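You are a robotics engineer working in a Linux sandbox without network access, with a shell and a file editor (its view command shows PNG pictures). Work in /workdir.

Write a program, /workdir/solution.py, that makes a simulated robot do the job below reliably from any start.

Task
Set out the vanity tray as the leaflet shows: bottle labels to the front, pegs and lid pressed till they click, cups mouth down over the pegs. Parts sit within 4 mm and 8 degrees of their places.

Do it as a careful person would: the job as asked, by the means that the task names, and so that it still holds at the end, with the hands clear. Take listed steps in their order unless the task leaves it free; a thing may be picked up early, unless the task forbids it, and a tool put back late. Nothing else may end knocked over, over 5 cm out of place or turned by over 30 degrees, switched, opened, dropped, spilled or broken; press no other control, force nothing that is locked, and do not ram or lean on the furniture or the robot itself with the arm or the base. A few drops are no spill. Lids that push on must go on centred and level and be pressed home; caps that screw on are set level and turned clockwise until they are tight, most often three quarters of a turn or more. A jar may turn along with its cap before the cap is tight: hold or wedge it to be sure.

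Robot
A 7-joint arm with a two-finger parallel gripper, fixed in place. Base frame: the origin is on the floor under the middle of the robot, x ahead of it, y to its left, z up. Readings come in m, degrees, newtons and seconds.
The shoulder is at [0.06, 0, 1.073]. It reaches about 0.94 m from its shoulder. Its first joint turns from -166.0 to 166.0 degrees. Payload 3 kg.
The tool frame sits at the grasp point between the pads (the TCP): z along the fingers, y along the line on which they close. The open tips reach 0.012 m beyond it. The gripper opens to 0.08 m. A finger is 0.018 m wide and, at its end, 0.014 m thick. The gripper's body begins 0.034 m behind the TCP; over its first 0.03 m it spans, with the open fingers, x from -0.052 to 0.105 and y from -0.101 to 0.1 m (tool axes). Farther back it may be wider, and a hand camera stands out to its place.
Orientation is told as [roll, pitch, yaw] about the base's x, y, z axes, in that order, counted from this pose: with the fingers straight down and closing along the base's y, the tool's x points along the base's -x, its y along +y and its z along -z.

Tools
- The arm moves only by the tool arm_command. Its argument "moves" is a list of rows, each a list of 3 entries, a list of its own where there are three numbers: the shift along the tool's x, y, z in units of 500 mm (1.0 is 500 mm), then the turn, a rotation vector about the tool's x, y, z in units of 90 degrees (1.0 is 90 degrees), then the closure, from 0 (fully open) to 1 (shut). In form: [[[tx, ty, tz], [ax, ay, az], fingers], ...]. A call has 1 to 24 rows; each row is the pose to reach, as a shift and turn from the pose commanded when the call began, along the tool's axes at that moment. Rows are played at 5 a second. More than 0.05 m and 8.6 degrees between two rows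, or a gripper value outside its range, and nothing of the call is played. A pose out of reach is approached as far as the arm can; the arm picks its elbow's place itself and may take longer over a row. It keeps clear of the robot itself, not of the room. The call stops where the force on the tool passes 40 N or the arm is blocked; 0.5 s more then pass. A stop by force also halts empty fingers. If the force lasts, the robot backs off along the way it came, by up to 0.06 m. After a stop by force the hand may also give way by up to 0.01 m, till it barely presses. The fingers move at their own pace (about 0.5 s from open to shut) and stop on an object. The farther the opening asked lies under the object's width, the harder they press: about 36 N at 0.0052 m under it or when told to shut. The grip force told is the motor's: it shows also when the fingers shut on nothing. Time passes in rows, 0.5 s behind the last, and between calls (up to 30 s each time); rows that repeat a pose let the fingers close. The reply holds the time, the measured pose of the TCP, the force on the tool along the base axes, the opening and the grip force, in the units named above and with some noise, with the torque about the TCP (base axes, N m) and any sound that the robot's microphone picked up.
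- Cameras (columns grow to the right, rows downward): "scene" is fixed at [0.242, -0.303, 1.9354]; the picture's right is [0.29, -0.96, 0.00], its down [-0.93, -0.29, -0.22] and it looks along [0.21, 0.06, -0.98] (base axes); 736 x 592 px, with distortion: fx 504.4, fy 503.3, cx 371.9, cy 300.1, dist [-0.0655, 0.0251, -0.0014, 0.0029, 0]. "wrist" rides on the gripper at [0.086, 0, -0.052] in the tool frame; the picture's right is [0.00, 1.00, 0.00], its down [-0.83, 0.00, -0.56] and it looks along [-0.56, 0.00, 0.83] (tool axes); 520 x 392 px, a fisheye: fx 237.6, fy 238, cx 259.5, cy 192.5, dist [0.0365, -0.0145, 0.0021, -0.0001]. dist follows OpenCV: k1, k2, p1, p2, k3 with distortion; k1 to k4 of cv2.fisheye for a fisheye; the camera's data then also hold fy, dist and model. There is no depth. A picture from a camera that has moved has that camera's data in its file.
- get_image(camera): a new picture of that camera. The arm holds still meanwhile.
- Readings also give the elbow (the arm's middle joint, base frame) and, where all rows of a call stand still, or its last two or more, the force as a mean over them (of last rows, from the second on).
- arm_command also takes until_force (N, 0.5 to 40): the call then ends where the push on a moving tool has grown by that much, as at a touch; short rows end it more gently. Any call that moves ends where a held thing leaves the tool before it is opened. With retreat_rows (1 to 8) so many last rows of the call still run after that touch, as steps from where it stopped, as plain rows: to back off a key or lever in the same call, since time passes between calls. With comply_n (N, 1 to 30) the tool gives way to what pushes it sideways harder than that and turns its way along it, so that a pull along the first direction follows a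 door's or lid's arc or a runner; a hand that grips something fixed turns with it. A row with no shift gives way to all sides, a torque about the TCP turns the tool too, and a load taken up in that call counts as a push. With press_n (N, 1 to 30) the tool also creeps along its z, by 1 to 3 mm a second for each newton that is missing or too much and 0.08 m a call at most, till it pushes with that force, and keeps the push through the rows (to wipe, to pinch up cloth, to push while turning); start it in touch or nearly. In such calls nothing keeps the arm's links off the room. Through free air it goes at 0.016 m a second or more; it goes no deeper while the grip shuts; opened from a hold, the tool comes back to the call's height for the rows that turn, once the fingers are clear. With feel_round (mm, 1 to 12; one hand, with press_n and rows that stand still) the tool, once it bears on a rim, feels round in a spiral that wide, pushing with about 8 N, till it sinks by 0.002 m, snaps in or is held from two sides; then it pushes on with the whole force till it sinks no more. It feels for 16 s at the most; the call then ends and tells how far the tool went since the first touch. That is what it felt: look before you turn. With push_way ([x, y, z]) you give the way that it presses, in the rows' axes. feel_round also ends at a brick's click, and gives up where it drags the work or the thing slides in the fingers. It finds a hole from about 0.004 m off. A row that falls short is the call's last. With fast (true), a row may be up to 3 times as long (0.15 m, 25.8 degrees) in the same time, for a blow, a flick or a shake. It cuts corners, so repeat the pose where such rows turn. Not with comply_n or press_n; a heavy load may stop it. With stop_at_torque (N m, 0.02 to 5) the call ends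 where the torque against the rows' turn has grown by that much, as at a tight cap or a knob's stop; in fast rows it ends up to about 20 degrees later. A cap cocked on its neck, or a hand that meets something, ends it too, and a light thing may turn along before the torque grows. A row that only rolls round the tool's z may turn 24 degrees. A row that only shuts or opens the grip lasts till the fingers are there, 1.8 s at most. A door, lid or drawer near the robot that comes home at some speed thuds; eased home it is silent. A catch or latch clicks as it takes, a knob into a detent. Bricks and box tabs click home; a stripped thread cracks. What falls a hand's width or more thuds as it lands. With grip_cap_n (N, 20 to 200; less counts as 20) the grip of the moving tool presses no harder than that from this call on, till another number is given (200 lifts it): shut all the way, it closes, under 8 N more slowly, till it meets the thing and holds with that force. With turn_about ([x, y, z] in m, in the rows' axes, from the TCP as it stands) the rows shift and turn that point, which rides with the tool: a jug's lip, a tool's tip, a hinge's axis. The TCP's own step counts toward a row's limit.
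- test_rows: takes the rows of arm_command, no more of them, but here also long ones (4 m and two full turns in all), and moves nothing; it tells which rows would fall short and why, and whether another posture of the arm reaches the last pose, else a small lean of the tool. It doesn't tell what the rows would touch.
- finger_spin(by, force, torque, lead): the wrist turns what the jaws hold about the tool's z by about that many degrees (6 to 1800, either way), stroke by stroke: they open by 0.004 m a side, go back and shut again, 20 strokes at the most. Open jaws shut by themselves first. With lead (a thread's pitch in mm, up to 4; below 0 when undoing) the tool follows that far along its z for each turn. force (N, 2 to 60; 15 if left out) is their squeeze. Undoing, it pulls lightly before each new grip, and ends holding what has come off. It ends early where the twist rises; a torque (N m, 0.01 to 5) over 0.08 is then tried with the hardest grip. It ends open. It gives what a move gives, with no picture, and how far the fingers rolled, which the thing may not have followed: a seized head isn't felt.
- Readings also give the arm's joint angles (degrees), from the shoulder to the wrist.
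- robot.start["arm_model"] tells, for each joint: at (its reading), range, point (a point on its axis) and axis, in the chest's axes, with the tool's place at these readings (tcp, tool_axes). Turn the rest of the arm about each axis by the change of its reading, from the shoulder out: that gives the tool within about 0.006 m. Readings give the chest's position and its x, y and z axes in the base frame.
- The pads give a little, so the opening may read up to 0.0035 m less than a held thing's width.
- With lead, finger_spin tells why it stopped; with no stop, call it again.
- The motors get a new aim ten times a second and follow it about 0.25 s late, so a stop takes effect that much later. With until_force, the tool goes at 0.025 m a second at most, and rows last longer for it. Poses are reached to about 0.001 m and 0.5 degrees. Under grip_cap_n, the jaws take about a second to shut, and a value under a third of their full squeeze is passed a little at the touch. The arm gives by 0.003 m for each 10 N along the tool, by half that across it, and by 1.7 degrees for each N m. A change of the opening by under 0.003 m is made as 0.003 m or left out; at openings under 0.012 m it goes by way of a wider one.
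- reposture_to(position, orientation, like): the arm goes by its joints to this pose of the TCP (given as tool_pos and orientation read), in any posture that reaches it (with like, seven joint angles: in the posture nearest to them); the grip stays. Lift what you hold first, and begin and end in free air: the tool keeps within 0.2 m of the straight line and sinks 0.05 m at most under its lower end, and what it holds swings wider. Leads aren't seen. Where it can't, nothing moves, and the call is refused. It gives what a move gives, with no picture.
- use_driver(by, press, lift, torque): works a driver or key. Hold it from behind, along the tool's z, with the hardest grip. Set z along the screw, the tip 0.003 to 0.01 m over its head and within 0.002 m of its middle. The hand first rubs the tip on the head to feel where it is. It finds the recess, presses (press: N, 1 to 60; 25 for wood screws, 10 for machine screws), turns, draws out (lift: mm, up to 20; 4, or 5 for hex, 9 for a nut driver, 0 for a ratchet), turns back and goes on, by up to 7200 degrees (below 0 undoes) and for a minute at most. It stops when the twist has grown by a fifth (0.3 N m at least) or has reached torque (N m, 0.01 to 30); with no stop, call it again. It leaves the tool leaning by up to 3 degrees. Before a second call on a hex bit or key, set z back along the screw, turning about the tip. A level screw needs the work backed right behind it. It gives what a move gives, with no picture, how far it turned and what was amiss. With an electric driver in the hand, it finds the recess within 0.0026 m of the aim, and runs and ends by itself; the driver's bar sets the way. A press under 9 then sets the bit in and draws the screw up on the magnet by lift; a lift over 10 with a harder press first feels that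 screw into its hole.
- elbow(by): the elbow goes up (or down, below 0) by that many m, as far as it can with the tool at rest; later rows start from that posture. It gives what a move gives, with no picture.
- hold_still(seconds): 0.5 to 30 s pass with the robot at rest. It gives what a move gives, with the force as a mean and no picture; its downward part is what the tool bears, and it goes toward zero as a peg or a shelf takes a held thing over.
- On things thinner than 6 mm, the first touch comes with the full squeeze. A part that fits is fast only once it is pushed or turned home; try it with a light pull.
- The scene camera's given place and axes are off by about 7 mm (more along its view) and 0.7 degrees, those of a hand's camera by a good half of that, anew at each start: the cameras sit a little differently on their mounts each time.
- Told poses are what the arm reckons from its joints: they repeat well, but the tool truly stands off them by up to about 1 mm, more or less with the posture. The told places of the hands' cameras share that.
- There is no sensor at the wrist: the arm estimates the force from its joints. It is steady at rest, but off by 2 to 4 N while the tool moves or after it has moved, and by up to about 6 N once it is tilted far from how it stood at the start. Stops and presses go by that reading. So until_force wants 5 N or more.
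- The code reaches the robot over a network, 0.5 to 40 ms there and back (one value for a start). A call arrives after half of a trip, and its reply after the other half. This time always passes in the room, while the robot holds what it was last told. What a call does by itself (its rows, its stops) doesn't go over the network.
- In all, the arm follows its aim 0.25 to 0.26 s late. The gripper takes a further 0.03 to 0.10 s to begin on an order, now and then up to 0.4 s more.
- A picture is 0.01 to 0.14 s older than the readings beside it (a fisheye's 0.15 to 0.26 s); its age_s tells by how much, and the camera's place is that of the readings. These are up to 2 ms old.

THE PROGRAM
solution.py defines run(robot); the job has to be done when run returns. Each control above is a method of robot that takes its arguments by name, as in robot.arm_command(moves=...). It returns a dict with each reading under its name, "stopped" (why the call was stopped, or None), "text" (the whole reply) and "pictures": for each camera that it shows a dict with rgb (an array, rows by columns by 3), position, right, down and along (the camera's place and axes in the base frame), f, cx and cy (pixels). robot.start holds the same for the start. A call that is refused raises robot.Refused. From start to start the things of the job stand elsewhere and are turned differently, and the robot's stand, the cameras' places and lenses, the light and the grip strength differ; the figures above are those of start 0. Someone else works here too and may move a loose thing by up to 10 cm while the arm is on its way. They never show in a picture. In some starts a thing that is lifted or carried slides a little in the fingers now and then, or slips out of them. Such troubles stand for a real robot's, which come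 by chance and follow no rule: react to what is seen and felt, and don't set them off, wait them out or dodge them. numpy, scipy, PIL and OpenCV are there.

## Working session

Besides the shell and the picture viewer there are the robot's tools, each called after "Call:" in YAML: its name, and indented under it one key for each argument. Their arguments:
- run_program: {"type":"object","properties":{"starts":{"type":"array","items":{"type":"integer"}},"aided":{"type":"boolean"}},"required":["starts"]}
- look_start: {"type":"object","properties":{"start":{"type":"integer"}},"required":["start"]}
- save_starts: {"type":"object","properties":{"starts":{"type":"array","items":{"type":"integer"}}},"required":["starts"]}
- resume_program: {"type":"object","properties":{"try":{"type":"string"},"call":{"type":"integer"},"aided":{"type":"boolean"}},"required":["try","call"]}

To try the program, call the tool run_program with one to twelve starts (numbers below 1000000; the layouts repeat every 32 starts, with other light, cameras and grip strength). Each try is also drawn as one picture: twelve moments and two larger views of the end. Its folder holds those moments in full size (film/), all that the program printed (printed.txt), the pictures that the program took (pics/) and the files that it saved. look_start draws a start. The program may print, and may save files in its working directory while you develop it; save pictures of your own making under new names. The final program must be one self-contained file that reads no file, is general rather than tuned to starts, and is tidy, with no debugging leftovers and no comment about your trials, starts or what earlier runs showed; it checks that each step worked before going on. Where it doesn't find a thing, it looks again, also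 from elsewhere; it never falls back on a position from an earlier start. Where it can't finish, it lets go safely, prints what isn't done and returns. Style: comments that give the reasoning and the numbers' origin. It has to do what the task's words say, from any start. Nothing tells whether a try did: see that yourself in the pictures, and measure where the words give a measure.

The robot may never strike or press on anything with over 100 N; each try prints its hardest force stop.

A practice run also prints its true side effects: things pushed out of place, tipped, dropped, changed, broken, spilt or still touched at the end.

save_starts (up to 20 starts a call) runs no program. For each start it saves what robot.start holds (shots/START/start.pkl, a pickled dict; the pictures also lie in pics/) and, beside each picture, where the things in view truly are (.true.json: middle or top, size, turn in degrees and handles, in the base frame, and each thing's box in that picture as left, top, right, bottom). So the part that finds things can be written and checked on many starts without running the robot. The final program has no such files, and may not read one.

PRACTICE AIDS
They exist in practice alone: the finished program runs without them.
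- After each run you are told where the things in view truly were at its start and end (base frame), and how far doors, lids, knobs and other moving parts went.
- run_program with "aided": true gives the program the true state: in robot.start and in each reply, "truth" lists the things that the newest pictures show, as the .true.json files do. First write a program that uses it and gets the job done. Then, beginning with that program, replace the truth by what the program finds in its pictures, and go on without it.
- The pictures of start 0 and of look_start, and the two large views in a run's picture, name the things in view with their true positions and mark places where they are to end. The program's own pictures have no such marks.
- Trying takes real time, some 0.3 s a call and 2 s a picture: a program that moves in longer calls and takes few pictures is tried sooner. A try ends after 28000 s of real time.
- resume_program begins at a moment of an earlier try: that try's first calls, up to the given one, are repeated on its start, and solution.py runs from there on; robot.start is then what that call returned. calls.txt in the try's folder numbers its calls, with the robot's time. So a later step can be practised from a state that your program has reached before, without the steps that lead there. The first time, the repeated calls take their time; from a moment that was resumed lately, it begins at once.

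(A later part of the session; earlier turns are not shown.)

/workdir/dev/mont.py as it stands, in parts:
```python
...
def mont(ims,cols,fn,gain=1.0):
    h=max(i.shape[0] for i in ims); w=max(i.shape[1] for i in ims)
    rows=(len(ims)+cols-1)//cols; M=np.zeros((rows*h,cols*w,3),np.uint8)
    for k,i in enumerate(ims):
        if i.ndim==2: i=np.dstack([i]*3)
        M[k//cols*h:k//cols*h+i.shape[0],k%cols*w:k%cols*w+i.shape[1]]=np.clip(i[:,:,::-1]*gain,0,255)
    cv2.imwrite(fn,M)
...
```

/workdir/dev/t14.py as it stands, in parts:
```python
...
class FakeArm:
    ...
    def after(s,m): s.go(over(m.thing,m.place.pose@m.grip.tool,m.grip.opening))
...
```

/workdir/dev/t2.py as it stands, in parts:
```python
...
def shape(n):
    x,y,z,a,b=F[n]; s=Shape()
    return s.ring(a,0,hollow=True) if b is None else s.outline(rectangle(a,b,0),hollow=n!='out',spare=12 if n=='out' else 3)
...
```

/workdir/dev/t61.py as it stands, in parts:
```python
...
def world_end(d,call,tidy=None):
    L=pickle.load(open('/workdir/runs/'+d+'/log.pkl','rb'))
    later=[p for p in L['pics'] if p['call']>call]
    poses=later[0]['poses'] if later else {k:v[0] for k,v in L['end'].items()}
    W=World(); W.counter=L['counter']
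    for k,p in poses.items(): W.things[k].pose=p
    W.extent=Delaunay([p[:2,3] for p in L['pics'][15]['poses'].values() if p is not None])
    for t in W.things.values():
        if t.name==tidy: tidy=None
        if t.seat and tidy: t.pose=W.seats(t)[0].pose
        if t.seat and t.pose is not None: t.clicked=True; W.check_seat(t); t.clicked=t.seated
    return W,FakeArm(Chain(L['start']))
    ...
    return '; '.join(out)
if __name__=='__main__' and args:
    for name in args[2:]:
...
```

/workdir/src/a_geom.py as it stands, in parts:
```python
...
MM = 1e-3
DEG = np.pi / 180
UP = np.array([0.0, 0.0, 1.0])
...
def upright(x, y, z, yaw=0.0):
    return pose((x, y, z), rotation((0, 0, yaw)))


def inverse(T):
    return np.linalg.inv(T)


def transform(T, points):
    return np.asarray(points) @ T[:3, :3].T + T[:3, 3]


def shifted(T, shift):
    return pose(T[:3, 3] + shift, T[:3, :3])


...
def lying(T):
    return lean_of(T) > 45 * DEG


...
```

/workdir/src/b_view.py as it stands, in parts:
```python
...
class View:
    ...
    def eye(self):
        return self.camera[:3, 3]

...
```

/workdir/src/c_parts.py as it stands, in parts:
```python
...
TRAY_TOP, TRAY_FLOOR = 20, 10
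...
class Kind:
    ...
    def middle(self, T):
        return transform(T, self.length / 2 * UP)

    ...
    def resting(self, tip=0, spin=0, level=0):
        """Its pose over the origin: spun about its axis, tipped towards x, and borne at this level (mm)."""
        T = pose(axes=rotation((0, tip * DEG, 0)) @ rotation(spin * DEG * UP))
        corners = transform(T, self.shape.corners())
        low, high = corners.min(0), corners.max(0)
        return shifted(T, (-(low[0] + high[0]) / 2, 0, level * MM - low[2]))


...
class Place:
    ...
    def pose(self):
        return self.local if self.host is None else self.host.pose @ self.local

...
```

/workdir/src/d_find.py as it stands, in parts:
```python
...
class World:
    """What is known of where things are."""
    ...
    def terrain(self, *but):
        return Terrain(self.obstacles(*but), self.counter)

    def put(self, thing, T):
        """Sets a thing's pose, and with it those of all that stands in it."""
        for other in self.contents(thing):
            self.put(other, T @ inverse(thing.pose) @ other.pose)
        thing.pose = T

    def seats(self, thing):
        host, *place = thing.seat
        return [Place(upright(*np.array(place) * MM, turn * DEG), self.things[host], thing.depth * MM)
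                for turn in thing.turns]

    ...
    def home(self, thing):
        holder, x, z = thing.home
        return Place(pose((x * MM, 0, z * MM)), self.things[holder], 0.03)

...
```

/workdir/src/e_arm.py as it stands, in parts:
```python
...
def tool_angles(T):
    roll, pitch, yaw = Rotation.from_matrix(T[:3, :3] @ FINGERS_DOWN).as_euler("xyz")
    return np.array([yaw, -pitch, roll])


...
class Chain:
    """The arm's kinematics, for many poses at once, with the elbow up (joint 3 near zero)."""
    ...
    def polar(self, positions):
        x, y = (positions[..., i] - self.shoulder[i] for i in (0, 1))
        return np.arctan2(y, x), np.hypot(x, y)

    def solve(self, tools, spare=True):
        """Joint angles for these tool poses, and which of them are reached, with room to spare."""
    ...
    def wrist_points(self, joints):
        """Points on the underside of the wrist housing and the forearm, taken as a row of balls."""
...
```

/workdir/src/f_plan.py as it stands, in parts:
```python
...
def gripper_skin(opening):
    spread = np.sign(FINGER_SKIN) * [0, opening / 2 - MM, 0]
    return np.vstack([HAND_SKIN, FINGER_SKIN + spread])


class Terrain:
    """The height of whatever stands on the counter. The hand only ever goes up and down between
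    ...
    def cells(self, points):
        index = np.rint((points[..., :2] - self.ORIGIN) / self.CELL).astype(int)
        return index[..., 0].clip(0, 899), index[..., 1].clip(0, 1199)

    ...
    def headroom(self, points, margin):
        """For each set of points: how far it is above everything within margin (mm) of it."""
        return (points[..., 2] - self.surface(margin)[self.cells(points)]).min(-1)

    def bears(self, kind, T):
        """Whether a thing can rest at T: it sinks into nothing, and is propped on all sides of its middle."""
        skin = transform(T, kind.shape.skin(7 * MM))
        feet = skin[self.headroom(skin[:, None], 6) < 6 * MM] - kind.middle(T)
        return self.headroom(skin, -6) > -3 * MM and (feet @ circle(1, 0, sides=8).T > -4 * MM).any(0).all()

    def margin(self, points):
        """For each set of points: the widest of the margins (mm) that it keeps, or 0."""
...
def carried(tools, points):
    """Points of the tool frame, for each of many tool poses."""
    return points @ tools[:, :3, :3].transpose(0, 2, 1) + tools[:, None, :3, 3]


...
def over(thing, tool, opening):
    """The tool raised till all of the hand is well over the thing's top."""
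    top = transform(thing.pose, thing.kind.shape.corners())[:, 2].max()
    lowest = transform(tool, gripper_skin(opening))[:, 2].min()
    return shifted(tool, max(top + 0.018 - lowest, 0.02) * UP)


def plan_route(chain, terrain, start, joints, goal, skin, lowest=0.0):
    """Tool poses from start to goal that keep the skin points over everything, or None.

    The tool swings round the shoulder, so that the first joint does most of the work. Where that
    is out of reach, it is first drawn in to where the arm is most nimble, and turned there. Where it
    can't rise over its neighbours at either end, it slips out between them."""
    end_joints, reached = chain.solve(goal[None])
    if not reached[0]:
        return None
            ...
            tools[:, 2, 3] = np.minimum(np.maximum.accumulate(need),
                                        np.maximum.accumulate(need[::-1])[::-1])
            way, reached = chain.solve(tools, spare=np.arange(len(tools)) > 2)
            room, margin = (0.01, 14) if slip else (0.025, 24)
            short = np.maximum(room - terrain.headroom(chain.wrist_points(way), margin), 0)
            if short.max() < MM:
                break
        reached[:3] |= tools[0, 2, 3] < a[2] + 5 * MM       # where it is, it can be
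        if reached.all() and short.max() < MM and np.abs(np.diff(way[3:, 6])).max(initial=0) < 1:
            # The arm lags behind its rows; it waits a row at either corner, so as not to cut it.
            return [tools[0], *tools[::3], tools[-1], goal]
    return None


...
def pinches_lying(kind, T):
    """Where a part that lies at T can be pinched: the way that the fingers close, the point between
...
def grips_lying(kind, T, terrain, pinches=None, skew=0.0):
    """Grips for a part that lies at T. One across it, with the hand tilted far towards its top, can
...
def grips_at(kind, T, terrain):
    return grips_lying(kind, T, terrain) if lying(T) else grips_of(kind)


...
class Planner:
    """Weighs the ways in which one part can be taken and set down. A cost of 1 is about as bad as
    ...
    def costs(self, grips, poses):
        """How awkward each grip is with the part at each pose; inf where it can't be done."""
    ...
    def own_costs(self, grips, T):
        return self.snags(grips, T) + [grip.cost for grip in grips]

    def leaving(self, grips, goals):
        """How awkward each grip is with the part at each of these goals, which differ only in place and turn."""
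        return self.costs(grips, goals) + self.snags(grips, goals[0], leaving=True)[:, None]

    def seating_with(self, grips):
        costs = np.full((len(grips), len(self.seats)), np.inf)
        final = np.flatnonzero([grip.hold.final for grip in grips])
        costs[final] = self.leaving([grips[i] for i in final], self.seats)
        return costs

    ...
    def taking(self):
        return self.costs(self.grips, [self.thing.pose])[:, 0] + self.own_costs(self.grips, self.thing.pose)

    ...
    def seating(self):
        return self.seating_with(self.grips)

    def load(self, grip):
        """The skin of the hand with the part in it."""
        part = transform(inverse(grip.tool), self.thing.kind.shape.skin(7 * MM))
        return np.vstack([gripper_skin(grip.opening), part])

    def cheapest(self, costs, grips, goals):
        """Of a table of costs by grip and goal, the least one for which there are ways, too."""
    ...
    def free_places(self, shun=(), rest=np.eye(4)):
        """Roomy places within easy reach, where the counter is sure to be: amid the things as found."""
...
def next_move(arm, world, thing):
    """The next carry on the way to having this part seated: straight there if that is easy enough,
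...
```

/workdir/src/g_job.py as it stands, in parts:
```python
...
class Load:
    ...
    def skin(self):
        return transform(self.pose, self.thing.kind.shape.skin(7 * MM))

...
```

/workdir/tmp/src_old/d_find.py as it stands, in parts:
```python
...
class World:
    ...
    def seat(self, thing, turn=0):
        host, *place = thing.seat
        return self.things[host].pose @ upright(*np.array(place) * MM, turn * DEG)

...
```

View /tmp/a.png

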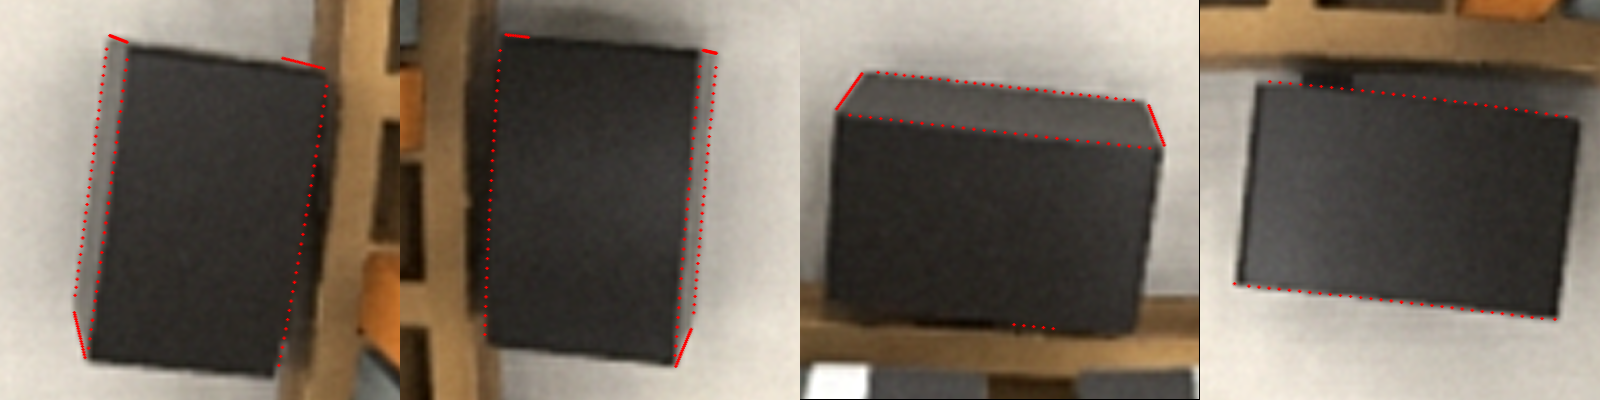

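```bash
cd /workdir && cat > /tmp/t.py <<'EOF'
import sys; sys.argv=sys.argv[:1]
exec(open('/workdir/dev/t61.py').read().split("if __name__")[0])
W,ch=world_end('034_start80',507,'body lotion'); th=W.things['body lotion']; P=Planner(ch,W,th); T=th.pose; kind=th.kind
print(transform(inverse(W.tray.pose),kind.middle(T)), (inverse(W.tray.pose)@T)[:3,2])
def show(grips,T):
  for g in grips:
    tool=(T@g.tool)[None]; j,r=ch.chain.solve(tool); r2=ch.chain.solve(pose(0.05*UP)@tool)[1]
    print((tool_angles(tool[0])/DEG).round(), 'reach',r,r2,'margin',P.terrain.margin(carried(tool,gripper_skin(g.opening))),'wrist',P.terrain.headroom(ch.chain.wrist_points(j),8).round(3),(j[0]/DEG).round())
for pinch in pinches_lying(kind,T)[1:3]:
  for skew in (-35,-50):
    print(skew); show(grips_lying(kind,T,P.terrain,[pinch],skew*DEG),T)
print('plain'); show(P.grips[::3],T)
EOF
python3 /tmp/t.py
```

```text
[-0.1146  0.1587  0.0139] [-0.8165  0.5773  0.    ]
-35
[ 65. -48.   0.] reach [False] [False] margin [4.] wrist [-0.12] [ 48.  91.  -6.  30. -11. 115. -23.]
[ 65. -32.   0.] reach [False] [False] margin [14.] wrist [-0.091] [ 46.  89.  -3.  30.  -8. 101. -20.]
[ 65. -16.  -0.] reach [False] [False] margin [4.] wrist [-0.059] [ 44.  86.  -1.  30.  -5.  86. -20.]
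[-115.   -0.    0.] reach [False] [False] margin [14.] wrist [-0.033] [  43.   70.    0.   54.    0.   56. -202.]
[-115.   16.    0.] reach [False] [False] margin [24.] wrist [-0.059] [  44.   86.   -1.   30.   -5.   86. -200.]
-50
[ 50. -32.   0.] reach [False] [False] margin [24.] wrist [-0.096] [ 44.  88.  -1.  30.  -3. 104.  -7.]
[-130.   -0.    0.] reach [ True] [ True] margin [24.] wrist [-0.033] [  43.   70.    0.   54.    0.   56. -187.]
[-130.   16.    0.] reach [False] [False] margin [24.] wrist [-0.078] [  43.   86.   -0.   30.   -2.   87. -187.]
-35
[ 65. -48.   0.] reach [False] [False] margin [2.] wrist [-0.113] [ 47.  90.  -6.  30. -12. 116. -24.]
[ 65. -32.   0.] reach [False] [False] margin [8.] wrist [-0.099] [ 45.  88.  -3.  30.  -8. 102. -21.]
[-115.   -0.    0.] reach [False] [False] margin [8.] wrist [-0.039] [  41.   66.    0.   60.    0.   53. -204.]
[-115.   16.    0.] reach [False] [False] margin [24.] wrist [-0.066] [  43.   85.   -1.   30.   -5.   86. -201.]
-50
[ 50. -32.   0.] reach [False] [False] margin [14.] wrist [-0.101] [ 43.  88.  -1.  30.  -3. 103.  -8.]
[-130.   -0.    0.] reach [ True] [ True] margin [24.] wrist [-0.039] [  41.   66.    0.   60.    0.   53. -189.]
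[-130.   16.    0.] reach [False] [False] margin [24.] wrist [-0.07] [  42.   86.   -0.   30.   -2.   87. -188.]
plain
[100. -56.   0.] reach [False] [False] margin [24.] wrist [-0.105] [ 56.  94. -10.  30. -31. 108. -52.]
[100. -44.  -0.] reach [False] [False] margin [24.] wrist [-0.105] [ 54.  91.  -8.  30. -25. 100. -49.]
[100. -32.  -0.] reach [False] [False] margin [24.] wrist [-0.075] [ 51.  88.  -5.  30. -19.  92. -49.]
[100. -12.   0.] reach [False] [False] margin [8.] wrist [-0.053] [ 47.  86.  -1.  30.  -8.  77. -51.]
[-80.   4.   0.] reach [False] [False] margin [2.] wrist [-0.011] [ 45.  82.  -0.  31.  -3.  69. 126.]
[-80.  16.   0.] reach [False] [False] margin [14.] wrist [-0.042] [ 48.  85.  -2.  30. -11.  81. 130.]
[-80.  28.   0.] reach [False] [False] margin [24.] wrist [-0.069] [ 50.  88.  -4.  30. -17.  89. 131.]
[100. -48.  -0.] reach [False] [False] margin [8.] wrist [-0.117] [ 53.  92.  -8.  30. -28. 102. -50.]
[100. -36.   0.] reach [False] [False] margin [8.] wrist [-0.086] [ 51.  89.  -6.  30. -22.  94. -49.]
[100. -24.   0.] reach [False] [False] margin [4.] wrist [-0.058] [ 48.  87.  -3.  30. -16.  86. -50.]
[-80.  16.   0.] reach [False] [False] margin [2.] wrist [-0.049] [ 46.  85.  -2.  30. -11.  80. 129.]
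[-80.  28.   0.] reach [False] [False] margin [4.] wrist [-0.061] [ 49.  87.  -4.  30. -18.  89. 131.]
```

```bash
cd /workdir && cat > dev/mc.py <<'EOF'
# Monte Carlo of fallen parts: SEED COUNT   or   -s id id ...
import sys; amc=sys.argv[1:]; sys.argv=sys.argv[:1]
import os; os.environ['OMP_NUM_THREADS']='1'
exec(open('/workdir/dev/t61.py').read().split("if __name__")[0])
cv2.setNumThreads(1)
def layouts():
    f='/workdir/tmp/layouts.pkl'
    if not os.path.exists(f):
        out={}
        for d in sorted(glob.glob('/workdir/runs/0[23]*_start*')):
            try: L=pickle.load(open(d+'/log.pkl','rb'))
            except Exception: continue
            if L.get('base') or len(L['pics'])<17: continue
            p=L['pics'][15]['poses']
            if all(v is not None for v in p.values()): out[int(d.split('start')[1])%32]=(p,L['counter'],{k:v for k,v in L['start'].items() if k!='truth'})
        pickle.dump(out,open(f,'wb'))
    return pickle.load(open(f,'rb'))
LAY=layouts()
def case(seed):
    rng=np.random.default_rng(seed); n=rng.choice(sorted(LAY)); poses,counter,start=LAY[n]
    W=World(); W.counter=counter
    for k,T in poses.items(): W.things[k].pose=T
    for t in W.things.values():
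        if t.home: t.host=W.things[t.home[0]]
    W.extent=Delaunay([T[:2,3] for T in poses.values()]); ch=FakeArm(Chain(start))
    th=rng.choice([t for t in W.things.values() if t.kind.lies]); kind=th.kind
    for t in W.things.values():
        if t is th: break
        if t.seat: t.pose=W.seats(t)[0].pose; t.seated=t.clicked=True; t.host=W.things[t.seat[0]]
    a,b=th.pose[:3,3],W.seats(th)[0].pose[:3,3]; share=min(max(rng.choice([2,2,3,3,3,4,4,5,5,6,8,12])-3,0)*0.04/np.linalg.norm(b-a),1)
    p=a+share*(b-a); terrain=W.terrain(th); th.host=None
    for k in range(300):
        q=p[:2]+rng.normal(0,0.025+0.0002*k,2); lie=kind.lies[0]
        for level in (0,TRAY_TOP):
            T=upright(*q,counter,rng.uniform(0,7))@kind.resting(*lie,level)
            if terrain.headroom(transform(T,kind.shape.skin(7*MM)),2)>-1.5*MM and terrain.bears(kind,T): th.pose=T; return n,W,ch,th
    return n,W,ch,None
def solve(W,ch,th):
    out=[]
    for k in range(9):
        m=next_move(ch,W,th)
        if m.grip is None: out.append('NONE'); break
        out.append('%s%s %.0f'%('' if m.thing is th else m.thing.name+('! ' if m.thing.seated else ' '),('TURN' if m.grip.opening else 'PUSH') if m.shove else 'seat' if m.place.host else 'lay' if lying(m.place.pose) else 'stand',m.cost))
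        W.put(m.thing,m.place.pose); m.thing.seated=False; m.thing.host=None; ch.after(m)
        if m.place.host: break
    else: out.append('NONE(long)')
    return '; '.join(out)
if __name__=='__main__' and amc:
    for seed in (map(int,amc[1:]) if amc[0]=='-s' else range(int(amc[0]),int(amc[0])+int(amc[1]))):
        t0=time.time(); n,W,ch,th=case(seed)
        if th is None: continue
        at=(1000*transform(inverse(W.tray.pose),th.kind.middle(th.pose))).round().astype(int); r=ch.chain.polar(th.kind.middle(th.pose))[1]
        print(seed,'L%d'%n,th.name,at.tolist(),'r%.2f'%r,'->',solve(W,ch,th),'%.0fs'%(time.time()-t0),flush=True)
EOF
python3 dev/mc.py 0 1 && python3 -c "
import pickle;print(sorted(pickle.load(open('/workdir/tmp/layouts.pkl','rb'))))" && (OMP_NUM_THREADS=1 timeout 560 python3 dev/mc.py 0 150 > tmp/mc0.txt 2>&1 & OMP_NUM_THREADS=1 timeout 560 python3 dev/mc.py 1000 150 > tmp/mc1.txt 2>&1; wait); cat tmp/mc0.txt tmp/mc1.txt | wc -l; grep -h "NONE\|Error" tmp/mc0.txt tmp/mc1.txt; grep -hc "TURN" tmp/mc?.txt; grep -hc "PUSH" tmp/mc?.txt
```

```text
0 L17 teal kit [-336, 76, 8] r0.52 -> seat 4 1s
[0, 1, 2, 3, 4, 5, 6, 7, 8, 9, 10, 11, 12, 13, 14, 15, 16, 17, 19, 20, 21]
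218
4 L15 body lotion [37, -58, 34] r0.48 -> NONE 3s
8 L15 lid [301, -230, 15] r0.49 -> shampoo stand 0; NONE 5s
9 L8 shower gel [16, -30, 34] r0.51 -> TURN 10; NONE 10s
10 L16 sign [-478, -151, 2] r0.56 -> NONE 2s
11 L2 left cup [200, 88, 51] r0.82 -> NONE 5s
20 L19 lid [233, -136, 15] r0.58 -> NONE 2s
24 L8 lid [138, -116, 15] r0.49 -> NONE 1s
26 L19 pink carton [-422, 202, 8] r0.87 -> NONE 10s
27 L0 dispenser [-156, 289, 29] r0.79 -> NONE 3s
39 L21 orange kit [-364, -17, 8] r0.63 -> NONE 4s
41 L13 sign [-302, -139, 2] r0.42 -> NONE 4s
51 L8 body lotion [30, -26, 34] r0.52 -> NONE 3s
58 L10 lid [240, -261, 15] r0.46 -> NONE 2s
60 L3 lid [367, -142, 15] r0.64 -> NONE 1s
64 L10 body lotion [33, -68, 34] r0.55 -> NONE 3s
82 L15 sign [-282, -97, 2] r0.45 -> NONE 3s
83 L15 lid [276, -170, 15] r0.51 -> shampoo stand 0; NONE 6s
91 L15 lid [305, -233, 15] r0.50 -> NONE 1s
93 L21 sign [-321, -154, 2] r0.49 -> NONE 3s
103 L11 lid [207, -196, 15] r0.52 -> NONE 2s
106 L11 sign [-376, -221, 2] r0.34 -> NONE 4s
1006 L10 caddy [-304, 23, 29] r0.68 -> orange kit stand 24; comb stand 26; NONE 24s
1008 L7 right cup [276, 14, 31] r0.83 -> NONE 7s
1010 L14 right peg [360, -135, 8] r0.75 -> NONE 4s
1011 L6 lid [209, -189, 15] r0.57 -> NONE 2s
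1012 L15 lid [289, -226, 15] r0.49 -> shampoo stand 0; shower gel stand 0; NONE 9s
1024 L11 lid [71, -38, 35] r0.55 -> TURN 3; NONE 5s
1027 L12 left peg [349, -238, 28] r0.70 -> NONE 6s
1034 L12 sign [-273, -95, 2] r0.57 -> NONE 4s
1035 L4 lid [140, -70, 35] r0.60 -> NONE 2s
1036 L7 lid [385, -184, 15] r0.76 -> NONE 2s
1037 L8 lid [-19, 96, 35] r0.62 -> NONE 1s
1038 L9 lid [365, -209, 15] r0.59 -> shampoo stand 0; NONE 6s
1043 L14 right cup [404, 61, 31] r0.91 -> NONE 7s
1052 L13 lid [320, -153, 15] r0.56 -> NONE 2s
1058 L21 left peg [428, -11, 28] r0.84 -> right peg stand 4; NONE 19s
1060 L1 sign [-348, -144, 2] r0.53 -> TURN 21; NONE 5s
1063 L8 sign [-466, -232, 2] r0.42 -> NONE 3s
1065 L20 sign [-477, -202, 2] r0.49 -> NONE 3s
1069 L11 sign [-363, -246, 2] r0.31 -> NONE 3s
1073 L9 lid [34, -8, 35] r0.57 -> TURN 9; NONE 4s
1074 L11 sign [-507, -263, 2] r0.39 -> NONE 3s
1077 L15 body lotion [63, -89, 34] r0.45 -> NONE 3s
1078 L19 body lotion [74, -31, 34] r0.61 -> TURN 10; NONE 11s
1080 L12 body lotion [-1, -84, 34] r0.61 -> NONE 4s
1091 L12 right peg [404, -168, 28] r0.79 -> NONE 5s
1096 L11 sign [-336, -108, 2] r0.42 -> NONE 4s
1097 L1 pink carton [-486, -115, 8] r0.62 -> NONE 4s
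7
5
2
0
```

```bash
cd /workdir && cat tmp/mc0.txt tmp/mc1.txt > tmp/mcA.txt; grep -h " lid \[" tmp/mcA.txt | grep -v NONE; grep -h " sign \[" tmp/mcA.txt | grep -v NONE; grep -h " caddy \[" tmp/mcA.txt; python3 - <<'EOF'
import re,collections
c=collections.Counter(); f=collections.Counter()
for l in open('/workdir/tmp/mcA.txt'):
    n=re.match(r'\d+ L\d+ (.*?) \[',l)[1]; c[n]+=1; f[n]+='NONE' in l
print({k:(f[k],v) for k,v in c.items()})
EOF
grep -h "TRUTH\|slipped" runs/0[23]*/notes.txt | grep -A1 "slipped" | grep TRUTH | awk '{$1="";print}' | sed 's/\[.*\] tilt/tilt/; s/yaw.*//' | sort | uniq -c; grep -l "lid slipped" runs/*/notes.txt; grep -h -A25 "lid slipped" runs/*/notes.txt | grep "relocate lid 0" 
```

```text
22 L16 caddy [-193, -40, 49] r0.57 -> lay 7; stand 2; seat 0 7s
35 L2 caddy [-172, -17, 49] r0.56 -> lay 7; stand 1; seat 0 8s
48 L2 caddy [-261, -75, 49] r0.49 -> lay 7; stand 1; seat 0 8s
49 L0 caddy [-92, -9, 49] r0.51 -> lay 9; stand 2; seat 0 7s
61 L8 caddy [-180, 0, 49] r0.51 -> lay 7; stand 1; seat 0 7s
70 L13 caddy [-279, -8, 29] r0.53 -> lay 9; stand 1; seat 0 7s
90 L13 caddy [-314, -9, 29] r0.54 -> lay 7; stand 1; seat 0 8s
1002 L12 caddy [-158, 29, 49] r0.69 -> lay 7; stand 1; seat 0 8s
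1006 L10 caddy [-304, 23, 29] r0.68 -> orange kit stand 24; comb stand 26; NONE 24s
1015 L11 caddy [-316, -37, 29] r0.49 -> lay 7; stand 1; seat 0 6s
1021 L3 caddy [-276, -102, 29] r0.35 -> lay 8; stand 1; seat 0 9s
1023 L5 caddy [-181, -41, 49] r0.52 -> lay 10; stand 1; seat 0 8s
1042 L15 caddy [-304, 24, 29] r0.57 -> lay 14; stand 2; seat 0 6s
1076 L9 caddy [-104, 11, 49] r0.57 -> lay 7; stand 1; seat 0 7s
{'teal kit': (0, 10), 'orange kit': (1, 10), 'jar': (0, 12), 'right peg': (2, 10), 'body lotion': (6, 19), 'conditioner': (0, 15), 'lid': (17, 17), 'shower gel': (1, 17), 'sign': (12, 12), 'left cup': (1, 7), 'dispenser': (1, 10), 'comb': (0, 12), 'yellow carton': (0, 10), 'caddy': (1, 14), 'pink carton': (2, 10), 'left peg': (2, 12), 'right cup': (2, 9), 'shampoo': (0, 12)}
      2  body lotion tilt 0 
      1  body lotion tilt 78 
      4  body lotion tilt 90 
      2  caddy tilt 0 
      2  caddy tilt 90 
      1  comb tilt 0 
      1  comb tilt 104 
      1  comb tilt 90 
      4  conditioner tilt 0 
      5  conditioner tilt 90 
      3  dish tilt 0 
      3  dispenser tilt 0 
      1  dispenser tilt 80 
      1  dispenser tilt 90 
      3  dispenser tilt 91 
      1  jar tilt 90 
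      3  left cup tilt 0 
      2  orange kit tilt 0 
      1  orange kit tilt 10 
      1  orange kit tilt 67 
      2  orange kit tilt 82 
      1  pink carton tilt 0 
      4  right cup tilt 0 
      1  right peg tilt 2 
      3  shampoo tilt 0 
      3  shampoo tilt 90 
      5  shower gel tilt 0 
      5  shower gel tilt 90 
      1  sign tilt 0 
      1  sign tilt 121 
      1  sign tilt 14 
      1  sign tilt 31 
      1  sign tilt 36 
      1  sign tilt 73 
      5  sign tilt 90 
      6  soap tilt 0 
      1  teal kit tilt 0 
      1  teal kit tilt 3 
      4  teal kit tilt 90 
      4  yellow carton tilt 0 
      1  yellow carton tilt 90 
runs/024_start12/notes.txt
runs/025_start16/notes.txt
runs/025_start17/notes.txt
runs/028_start10/notes.txt
runs/028_start11/notes.txt
runs/033_start12/notes.txt
runs/033_start13/notes.txt
   relocate lid 0.62 [  4.8 -25.8  -0.2]
   relocate lid 0.55 [120.8  12.1  -0. ] 0
   relocate lid 0.62 [-52.6 -66.8   0.1] 0
   relocate lid 0.64 [-14.9 -66.6   0.1] 0
   relocate lid 0.11 [-169.3 -154.1   25.1] 139
   relocate lid 0.11 [-170.4 -148.8   25.2] 139
   relocate lid 0.56 [ -1.5 -89.3  -0.1] 0
   relocate lid 0.73 [ -2.  -41.3   0.1] 0
```

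```bash
cd /workdir && sed -i 's/th.pose=T; return n,W,ch,th/th.pose=T; th.turns=(0,180) if kind is SIGN else th.turns; return n,W,ch,th/' dev/mc.py && python3 dev/mc.py -s 10 41 82 93 106 1034 1060 1063 1065 1069 1074 1096; cat > /tmp/t.py <<'EOF'
import sys; sys.argv=sys.argv[:1]
exec(open('/workdir/dev/mc.py').read().split("if __name__=='__main__' and amc")[0])
for s in (10,41,82):
    n,W,ch,th=case(s); P=why(W,ch,th); se=P.seating.min(1)
    print([(round(np.degrees(np.arcsin(-g.tool[2,2]))),round(g.tool[2,3]*1000),round(t,1),round(c,1)) for g,t,c in zip(P.grips,P.taking,se) if np.isfinite(c)])
EOF
python3 /tmp/t.py
```

```text
10 L16 sign [-478, -151, 2] r0.56 -> NONE 2s
41 L13 sign [-302, -139, 2] r0.42 -> seat 8 1s
82 L15 sign [-282, -97, 2] r0.45 -> lay 11; seat 7 4s
93 L21 sign [-321, -154, 2] r0.49 -> seat 9 1s
106 L11 sign [-376, -221, 2] r0.34 -> seat 11 1s
1034 L12 sign [-273, -95, 2] r0.57 -> seat 12 1s
1060 L1 sign [-348, -144, 2] r0.53 -> TURN 21; seat 11 3s
1063 L8 sign [-466, -232, 2] r0.42 -> lay 12; seat 7 6s
1065 L20 sign [-477, -202, 2] r0.49 -> seat 7 1s
1069 L11 sign [-363, -246, 2] r0.31 -> lay 14; seat 7 4s
1074 L11 sign [-507, -263, 2] r0.39 -> lay 12; seat 7 4s
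1096 L11 sign [-336, -108, 2] r0.42 -> seat 12 1s
sign polar [1.45 0.54] axis vs bearing -53 grips 0 feasible 0Traceback (most recent call last):
  File "/tmp/t.py", line 4, in <module>
    n,W,ch,th=case(s); P=why(W,ch,th); se=P.seating.min(1)
                                          ^^^^^^^^^
AttributeError: 'NoneType' object has no attribute 'seating'
```

```bash
cd /workdir && cat > dev/mcw.py <<'EOF'
import sys; aw=sys.argv[1:]; sys.argv=sys.argv[:1]
exec(open('/workdir/dev/mc.py').read().split("if __name__=='__main__' and amc")[0])
ims=[]
for s in map(int,aw):
    n,W,ch,th=case(s); T0=th.pose; print(s,solve(W,ch,th)); P=why(W,ch,th)
    if P and np.isfinite(P.taking).any():
        for i in P.taking.argsort()[:3]:
            g=P.grips[i]; st=th.pose@g.tool
            print('   taking %.1f'%P.taking[i],(tool_angles(st)/DEG).round(),'route in',bool(plan_route(ch.chain,W.terrain(),ch.tool,ch.joints,over(th,st,g.opening),gripper_skin(g.opening))),
              'route out',bool(plan_route(ch.chain,P.terrain,st,ch.chain.solve(st[None])[0][0],shifted(st,np.array([0,0,0.001])),P.load(g))))
    H=W.terrain().height-W.counter; im=cv2.applyColorMap(np.uint8(np.clip(H/0.2,0,1)**.5*255),cv2.COLORMAP_JET)
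    Tr=W.terrain(th); im[(W.terrain().height>Tr.height+1e-4)]=255
    i,j=Tr.cells(th.kind.middle(th.pose)); im=cv2.resize(im[i-95:i+95,j-95:j+95][::-1,::-1],(380,380),interpolation=cv2.INTER_NEAREST); cv2.putText(im,str(s),(5,20),0,.7,(255,255,255),2); ims.append(im[:,:,::-1])
mont(ims,4,'/tmp/a.png')
EOF
python3 dev/mcw.py 4 9 1078 39 1097 1010 1027 1091 11 1008 26 27 | cut -c1-220
```

```text
4 NONE
body lotion polar [0.49 0.52] axis vs bearing -170 grips 19 feasible 2
 reached 4 margin 19 wrist 4
  [(-24, 24, 76, np.float64(3.3))]
   taking 3.3 [-142.  -24.    0.] route in False route out True
   taking 7.6 [-142.  -20.    0.] route in True route out True
   taking inf [-142.  -64.    0.] route in False route out False
9 TURN 10; NONE
shower gel polar [0.49 0.55] axis vs bearing -140 grips 14 feasible 14
 reached 14 margin 14 wrist 14
  [(-52, 52, 76, np.float64(6.2)), (-40, 40, 76, np.float64(3.0)), (-28, 28, 76, np.float64(3.5)), (-52, 52, 54, np.float64(3.4)), (-40, 40, 54, np.float64(7.2))]
   taking 2.8 [-112.  -36.    0.] route in False route out True
   taking 2.9 [-112.  -44.    0.] route in False route out True
   taking 3.0 [-112.  -40.    0.] route in False route out True
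1078 TURN 10; NONE
body lotion polar [0.44 0.58] axis vs bearing 40 grips 27 feasible 26
 reached 27 margin 27 wrist 27
  [(40, -40, 34, np.float64(10.7)), (-48, -48, 34, np.float64(4.6)), (12, -12, 14, np.float64(7.1)), (24, -24, 14, np.float64(1.6)), (36, -36, 14, np.float64(1.5)), (-60, -60, 14, np.float64(3.8)), (-48, -48, 14, np.floa
   taking 1.1 [65. 32. -0.] route in False route out True
   taking 1.1 [-115.  -32.   -0.] route in False route out True
   taking 1.2 [-115.  -36.    0.] route in False route out True
39 NONE
orange kit polar [1.08 0.72] axis vs bearing 165 grips 0 feasible 0
1097 NONE
pink carton polar [1.47 0.58] axis vs bearing -27 grips 0 feasible 0
1010 NONE
right peg polar [-0.21  0.73] axis vs bearing 46 grips 28 feasible 20
 reached 21 margin 28 wrist 21
  [(-28, -28, 53, np.float64(8.9)), (4, -4, 36, np.float64(7.1)), (16, -16, 36, np.float64(4.3)), (-28, -28, 36, np.float64(9.4)), (0, 0, 26, np.float64(6.8)), (12, -12, 26, np.float64(2.6)), (-28, -28, 26, np.float64(8.
   taking 2.6 [34. 12. -0.] route in True route out True
   taking 3.8 [34.  8.  0.] route in True route out True
   taking 4.1 [34. 12. -0.] route in True route out True
1027 NONE
left peg polar [-0.17  0.68] axis vs bearing 47 grips 157 feasible 128
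 reached 131 margin 157 wrist 131
  [(-12, 12, 53, np.float64(9.0)), (0, 0, 53, np.float64(7.0)), (12, -12, 53, np.float64(2.1)), (24, -24, 53, np.float64(2.5)), (36, -36, 53, np.float64(4.0)), (-44, -44, 53, np.float64(3.5)), (-32, -32, 53, np.float64(2
   taking 1.1 [38.  4.  0.] route in True route out True
   taking 1.3 [38.  4.  0.] route in True route out True
   taking 1.5 [38.  8.  0.] route in True route out True
1091 NONE
right peg polar [-0.11  0.76] axis vs bearing 6 grips 139 feasible 67
 reached 69 margin 139 wrist 67
  [(-44, -44, 26, np.float64(9.2)), (-16, 0, 31, np.float64(3.3)), (-4, 0, 31, np.float64(2.4)), (-36, 0, 31, np.float64(4.2)), (-24, 0, 31, np.float64(2.5)), (-12, 0, 31, np.float64(1.8)), (0, 0, 31, np.float64(1.0)), (
   taking 1.0 [90. -0.  0.] route in True route out True
   taking 1.0 [90. -0.  0.] route in True route out True
   taking 1.0 [90. -0.  0.] route in True route out True
11 NONE
left cup polar [0.07 0.83] axis vs bearing 106 grips 0 feasible 0
1008 NONE
right cup polar [0.14 0.79] axis vs bearing 26 grips 48 feasible 0
 reached 0 margin 48 wrist 0
  []
26 NONE
pink carton polar [1.21 0.88] axis vs bearing -103 grips 146 feasible 0
 reached 0 margin 146 wrist 0
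  []
27 NONE
dispenser polar [-0.17  0.7 ] axis vs bearing 23 grips 0 feasible 0
```

View /tmp/a.png

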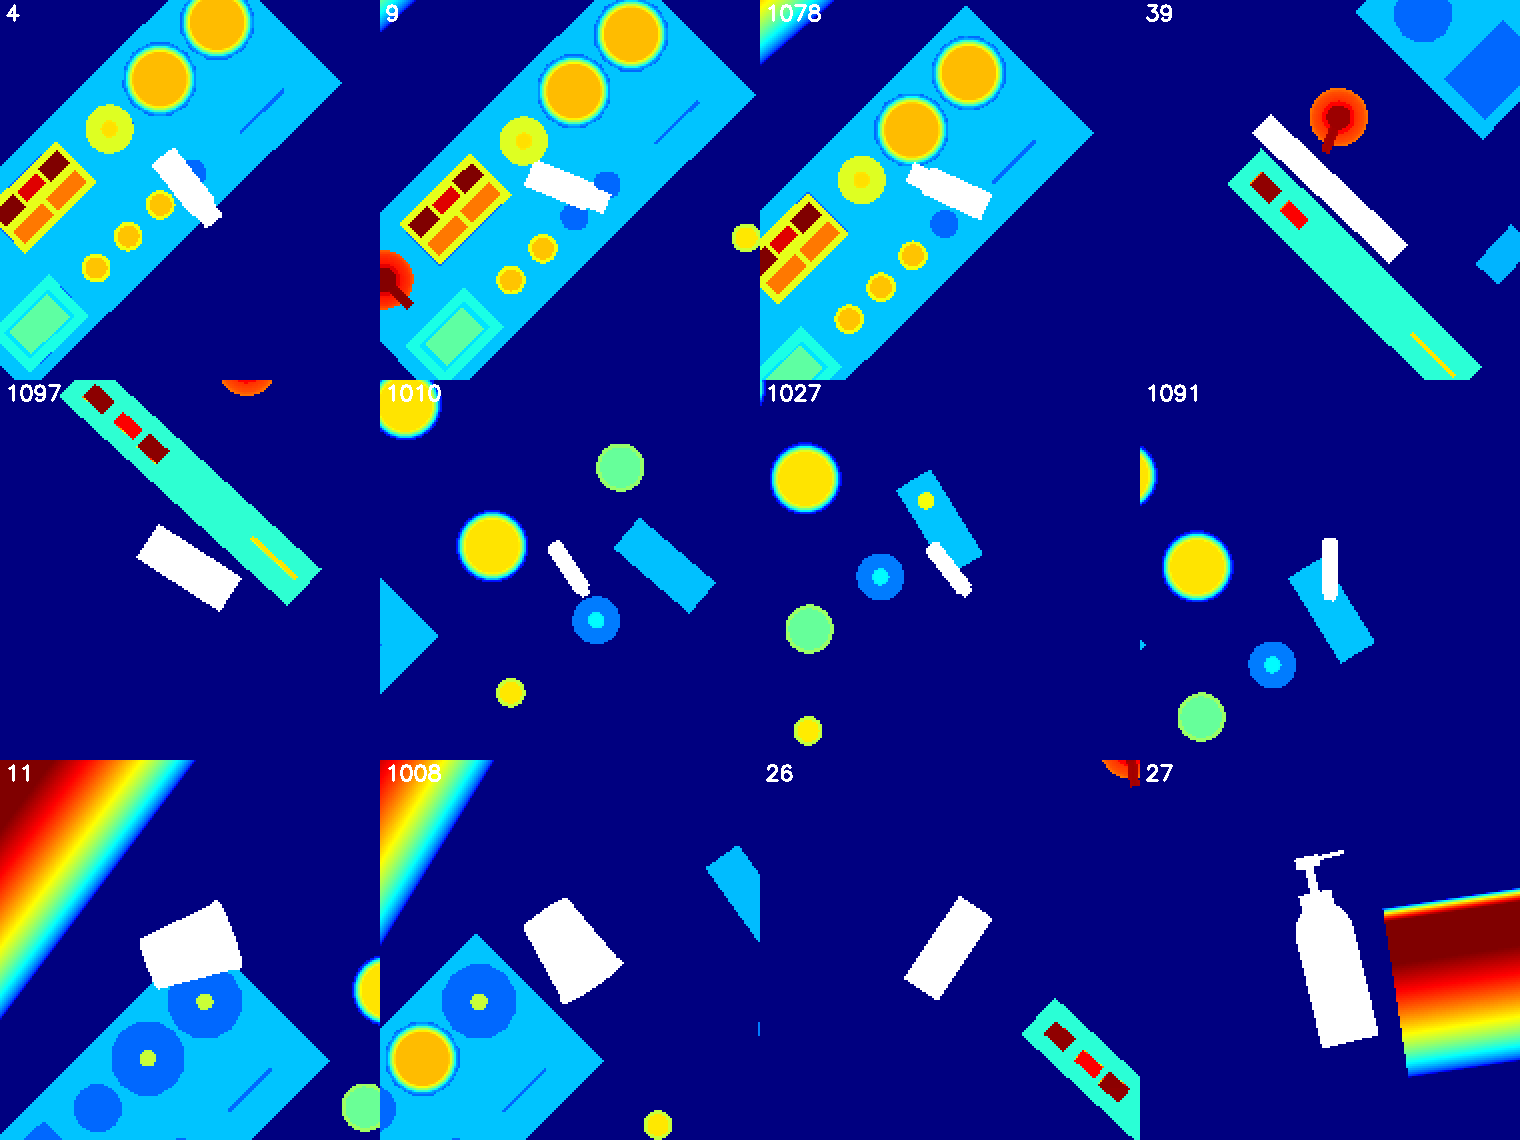

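```bash
cd /workdir && cat > /tmp/t.py <<'EOF'
import sys; sys.argv=sys.argv[:1]
exec(open('/workdir/dev/mc.py').read().split("if __name__=='__main__' and amc")[0])
src=open('/workdir/src/f_plan.py').read(); src=src[src.index('def plan_route'):src.index('# -----',src.index('def plan_route'))]
src=src.replace('def plan_route','def pr').replace("        if reached.all() and","        print('     ',slip,radius,'unreached',np.flatnonzero(~reached)[[0,-1]] if not reached.all() else None,len(reached),'short',short.max().round(3),'z',tools[:,2,3].max().round(3),(way[np.argmin(reached)]/DEG).round())\n        if reached.all() and")
exec(src)
print(np.degrees(Chain(LAY[0][2]).low),np.degrees(Chain(LAY[0][2]).high))
for s in (9,1078):
    n,W,ch,th=case(s); solve(W,ch,th); P=Planner(ch,W,th); g=P.grips[P.taking.argmin()]; st=th.pose@g.tool
    print(s,(tool_angles(ch.tool)/DEG).round(),(ch.joints/DEG).round(),(tool_angles(st)/DEG).round(),(ch.chain.solve(st[None])[0]/DEG).round())
    pr(ch.chain,W.terrain(),ch.tool,ch.joints,over(th,st,g.opening),gripper_skin(g.opening))
for s in (1010,1027,1091):
    n,W,ch,th=case(s); P=Planner(ch,W,th); kind=th.kind; T=th.pose
    rest = max((kind.resting(tip, spin + turn) for tip, spin in kind.lies for turn in (range(0, 360, 2) if kind.shape.cones else (0, 180))), key=lambda rest: rest[2, :3] @ T[2, :3])
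    places=P.free_places(rest=rest); print(s,[(1000*transform(inverse(W.tray.pose),[*p,0])[:2]).round().tolist() for p in places],[ch.chain.polar(np.array([*p,0]))[1].round(2) for p in places])
    spots=P.spots(places,rest); again = grips_at(kind, spots[0], Terrain([], W.counter))
    onward = P.seating_with(again).min(1); print(' seat',np.isfinite(onward).sum(), np.sort(onward)[:3])
    stood = P.leaving(again, P.spots(places, np.eye(4))).min(1); print(' stood',np.isfinite(stood).sum())
    onward = np.minimum(onward, stood + kind.wobble + 4)+P.own_costs(again, spots[0]); second = onward.argsort()[:16]; print(' ',onward[second].round(1))
    later=(P.costs([again[i] for i in second], spots) + onward[second, None]).min(0); print(' later',np.sort(later)[:8].round(1))
    first = np.flatnonzero(np.isfinite(P.taking)); grips=[P.grips[i] for i in first]
    lv=P.leaving(grips,spots); c=P.taking[first,None]+lv+later; print(' total',np.sort(c.ravel())[:8].round(1), P.cheapest(c,grips,spots)[0])
EOF
python3 /tmp/t.py
```

```text
[-164.  -99. -164.    6. -164.  -33. -209.] [164.  99. 164. 174. 164. 179. 119.]
9 [-147.  -48.    0.] [  13.   35.    5.  150.  -12.  -52. -185.] [-112.  -36.    0.] [[ 15.  25.   6. 135. 103.  24.  33.]]
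      False None unreached [0 8] 127 short 0.0 z 0.966 [  13.   27.    5.  153.  -14.  -47. -183.]
      False 0.5 unreached [ 0 12] 133 short 0.0 z 0.966 [  13.   25.    4.  153.  -14.  -46. -182.]
      False 0.62 unreached [0 3] 145 short 0.0 z 0.973 [  14.   25.    4.  154.  -14.  -46. -182.]
      False 0.7 unreached [  0 107] 157 short 0.0 z 0.967 [  14.   24.    4.  154.  -15.  -45. -181.]
      True None unreached [0 8] 127 short 0.0 z 0.966 [  13.   29.    5.  152.  -13.  -49. -183.]
      True 0.5 unreached [ 0 12] 133 short 0.0 z 0.966 [  13.   29.    5.  152.  -13.  -49. -183.]
      True 0.62 unreached [0 3] 145 short 0.0 z 0.973 [  13.   29.    5.  152.  -13.  -49. -183.]
      True 0.7 unreached [  0 107] 157 short 0.0 z 0.967 [  13.   29.    5.  152.  -13.  -49. -183.]
1078 [-150.  -48.    0.] [  22.   40.    4.  133.   -4.  -41. -182.] [65. 32. -0.] [[  19.   35.    9.  119.   87.   15. -123.]]
      False None unreached [0 4] 67 short 0.0 z 0.914 [  22.   33.    4.  136.   -5.  -37. -182.]
      False 0.62 unreached [0 6] 73 short 0.0 z 0.955 [  22.   33.    4.  136.   -5.  -37. -182.]
      False 0.5 unreached [ 0 18] 85 short 0.0 z 0.873 [  22.   30.    4.  137.   -5.  -36. -181.]
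      False 0.7 unreached [0 5] 85 short 0.0 z 0.958 [  22.   30.    4.  137.   -5.  -35. -181.]
      True None unreached [0 4] 67 short 0.0 z 0.914 [  22.   35.    4.  136.   -5.  -38. -182.]
      True 0.62 unreached [0 6] 73 short 0.0 z 0.955 [  22.   35.    4.  136.   -5.  -38. -182.]
      True 0.5 unreached [ 0 18] 85 short 0.0 z 0.849 [  22.   35.    4.  136.   -5.  -38. -182.]
      True 0.7 unreached [0 5] 85 short 0.0 z 0.958 [  22.   34.    4.  136.   -5.  -37. -182.]
1010 [[-179.0, 138.0], [161.0, -138.0], [23.0, -148.0], [-338.0, 42.0]] [np.float64(0.7), np.float64(0.6), np.float64(0.5), np.float64(0.61)]
 seat 1 [3.986   inf   inf]
 stood 0
  [6.2 inf inf inf inf inf inf inf inf inf inf inf inf inf inf inf]
 later [inf inf inf inf inf inf inf inf]
 total [inf inf inf inf inf inf inf inf] inf
1027 [[-457.0, -121.0], [63.0, -196.0], [-309.0, -163.0], [-160.0, -142.0]] [np.float64(0.6), np.float64(0.54), np.float64(0.51), np.float64(0.52)]
 seat 2 [2.986 8.986   inf]
 stood 1
  [ 5.2 11.2 16.9  inf  inf  inf  inf  inf  inf  inf  inf  inf  inf  inf  inf  inf]
 later [inf inf inf inf inf inf inf inf]
 total [inf inf inf inf inf inf inf inf] inf
1091 [[-457.0, -121.0], [63.0, -196.0], [-309.0, -163.0], [-160.0, -142.0]] [np.float64(0.6), np.float64(0.54), np.float64(0.51), np.float64(0.52)]
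 seat 1 [8.986   inf   inf]
 stood 1
  [11.2 16.9  inf  inf  inf  inf  inf  inf  inf  inf  inf  inf  inf  inf  inf  inf]
 later [inf inf inf inf inf inf inf inf]
 total [inf inf inf inf inf inf inf inf] inf
```

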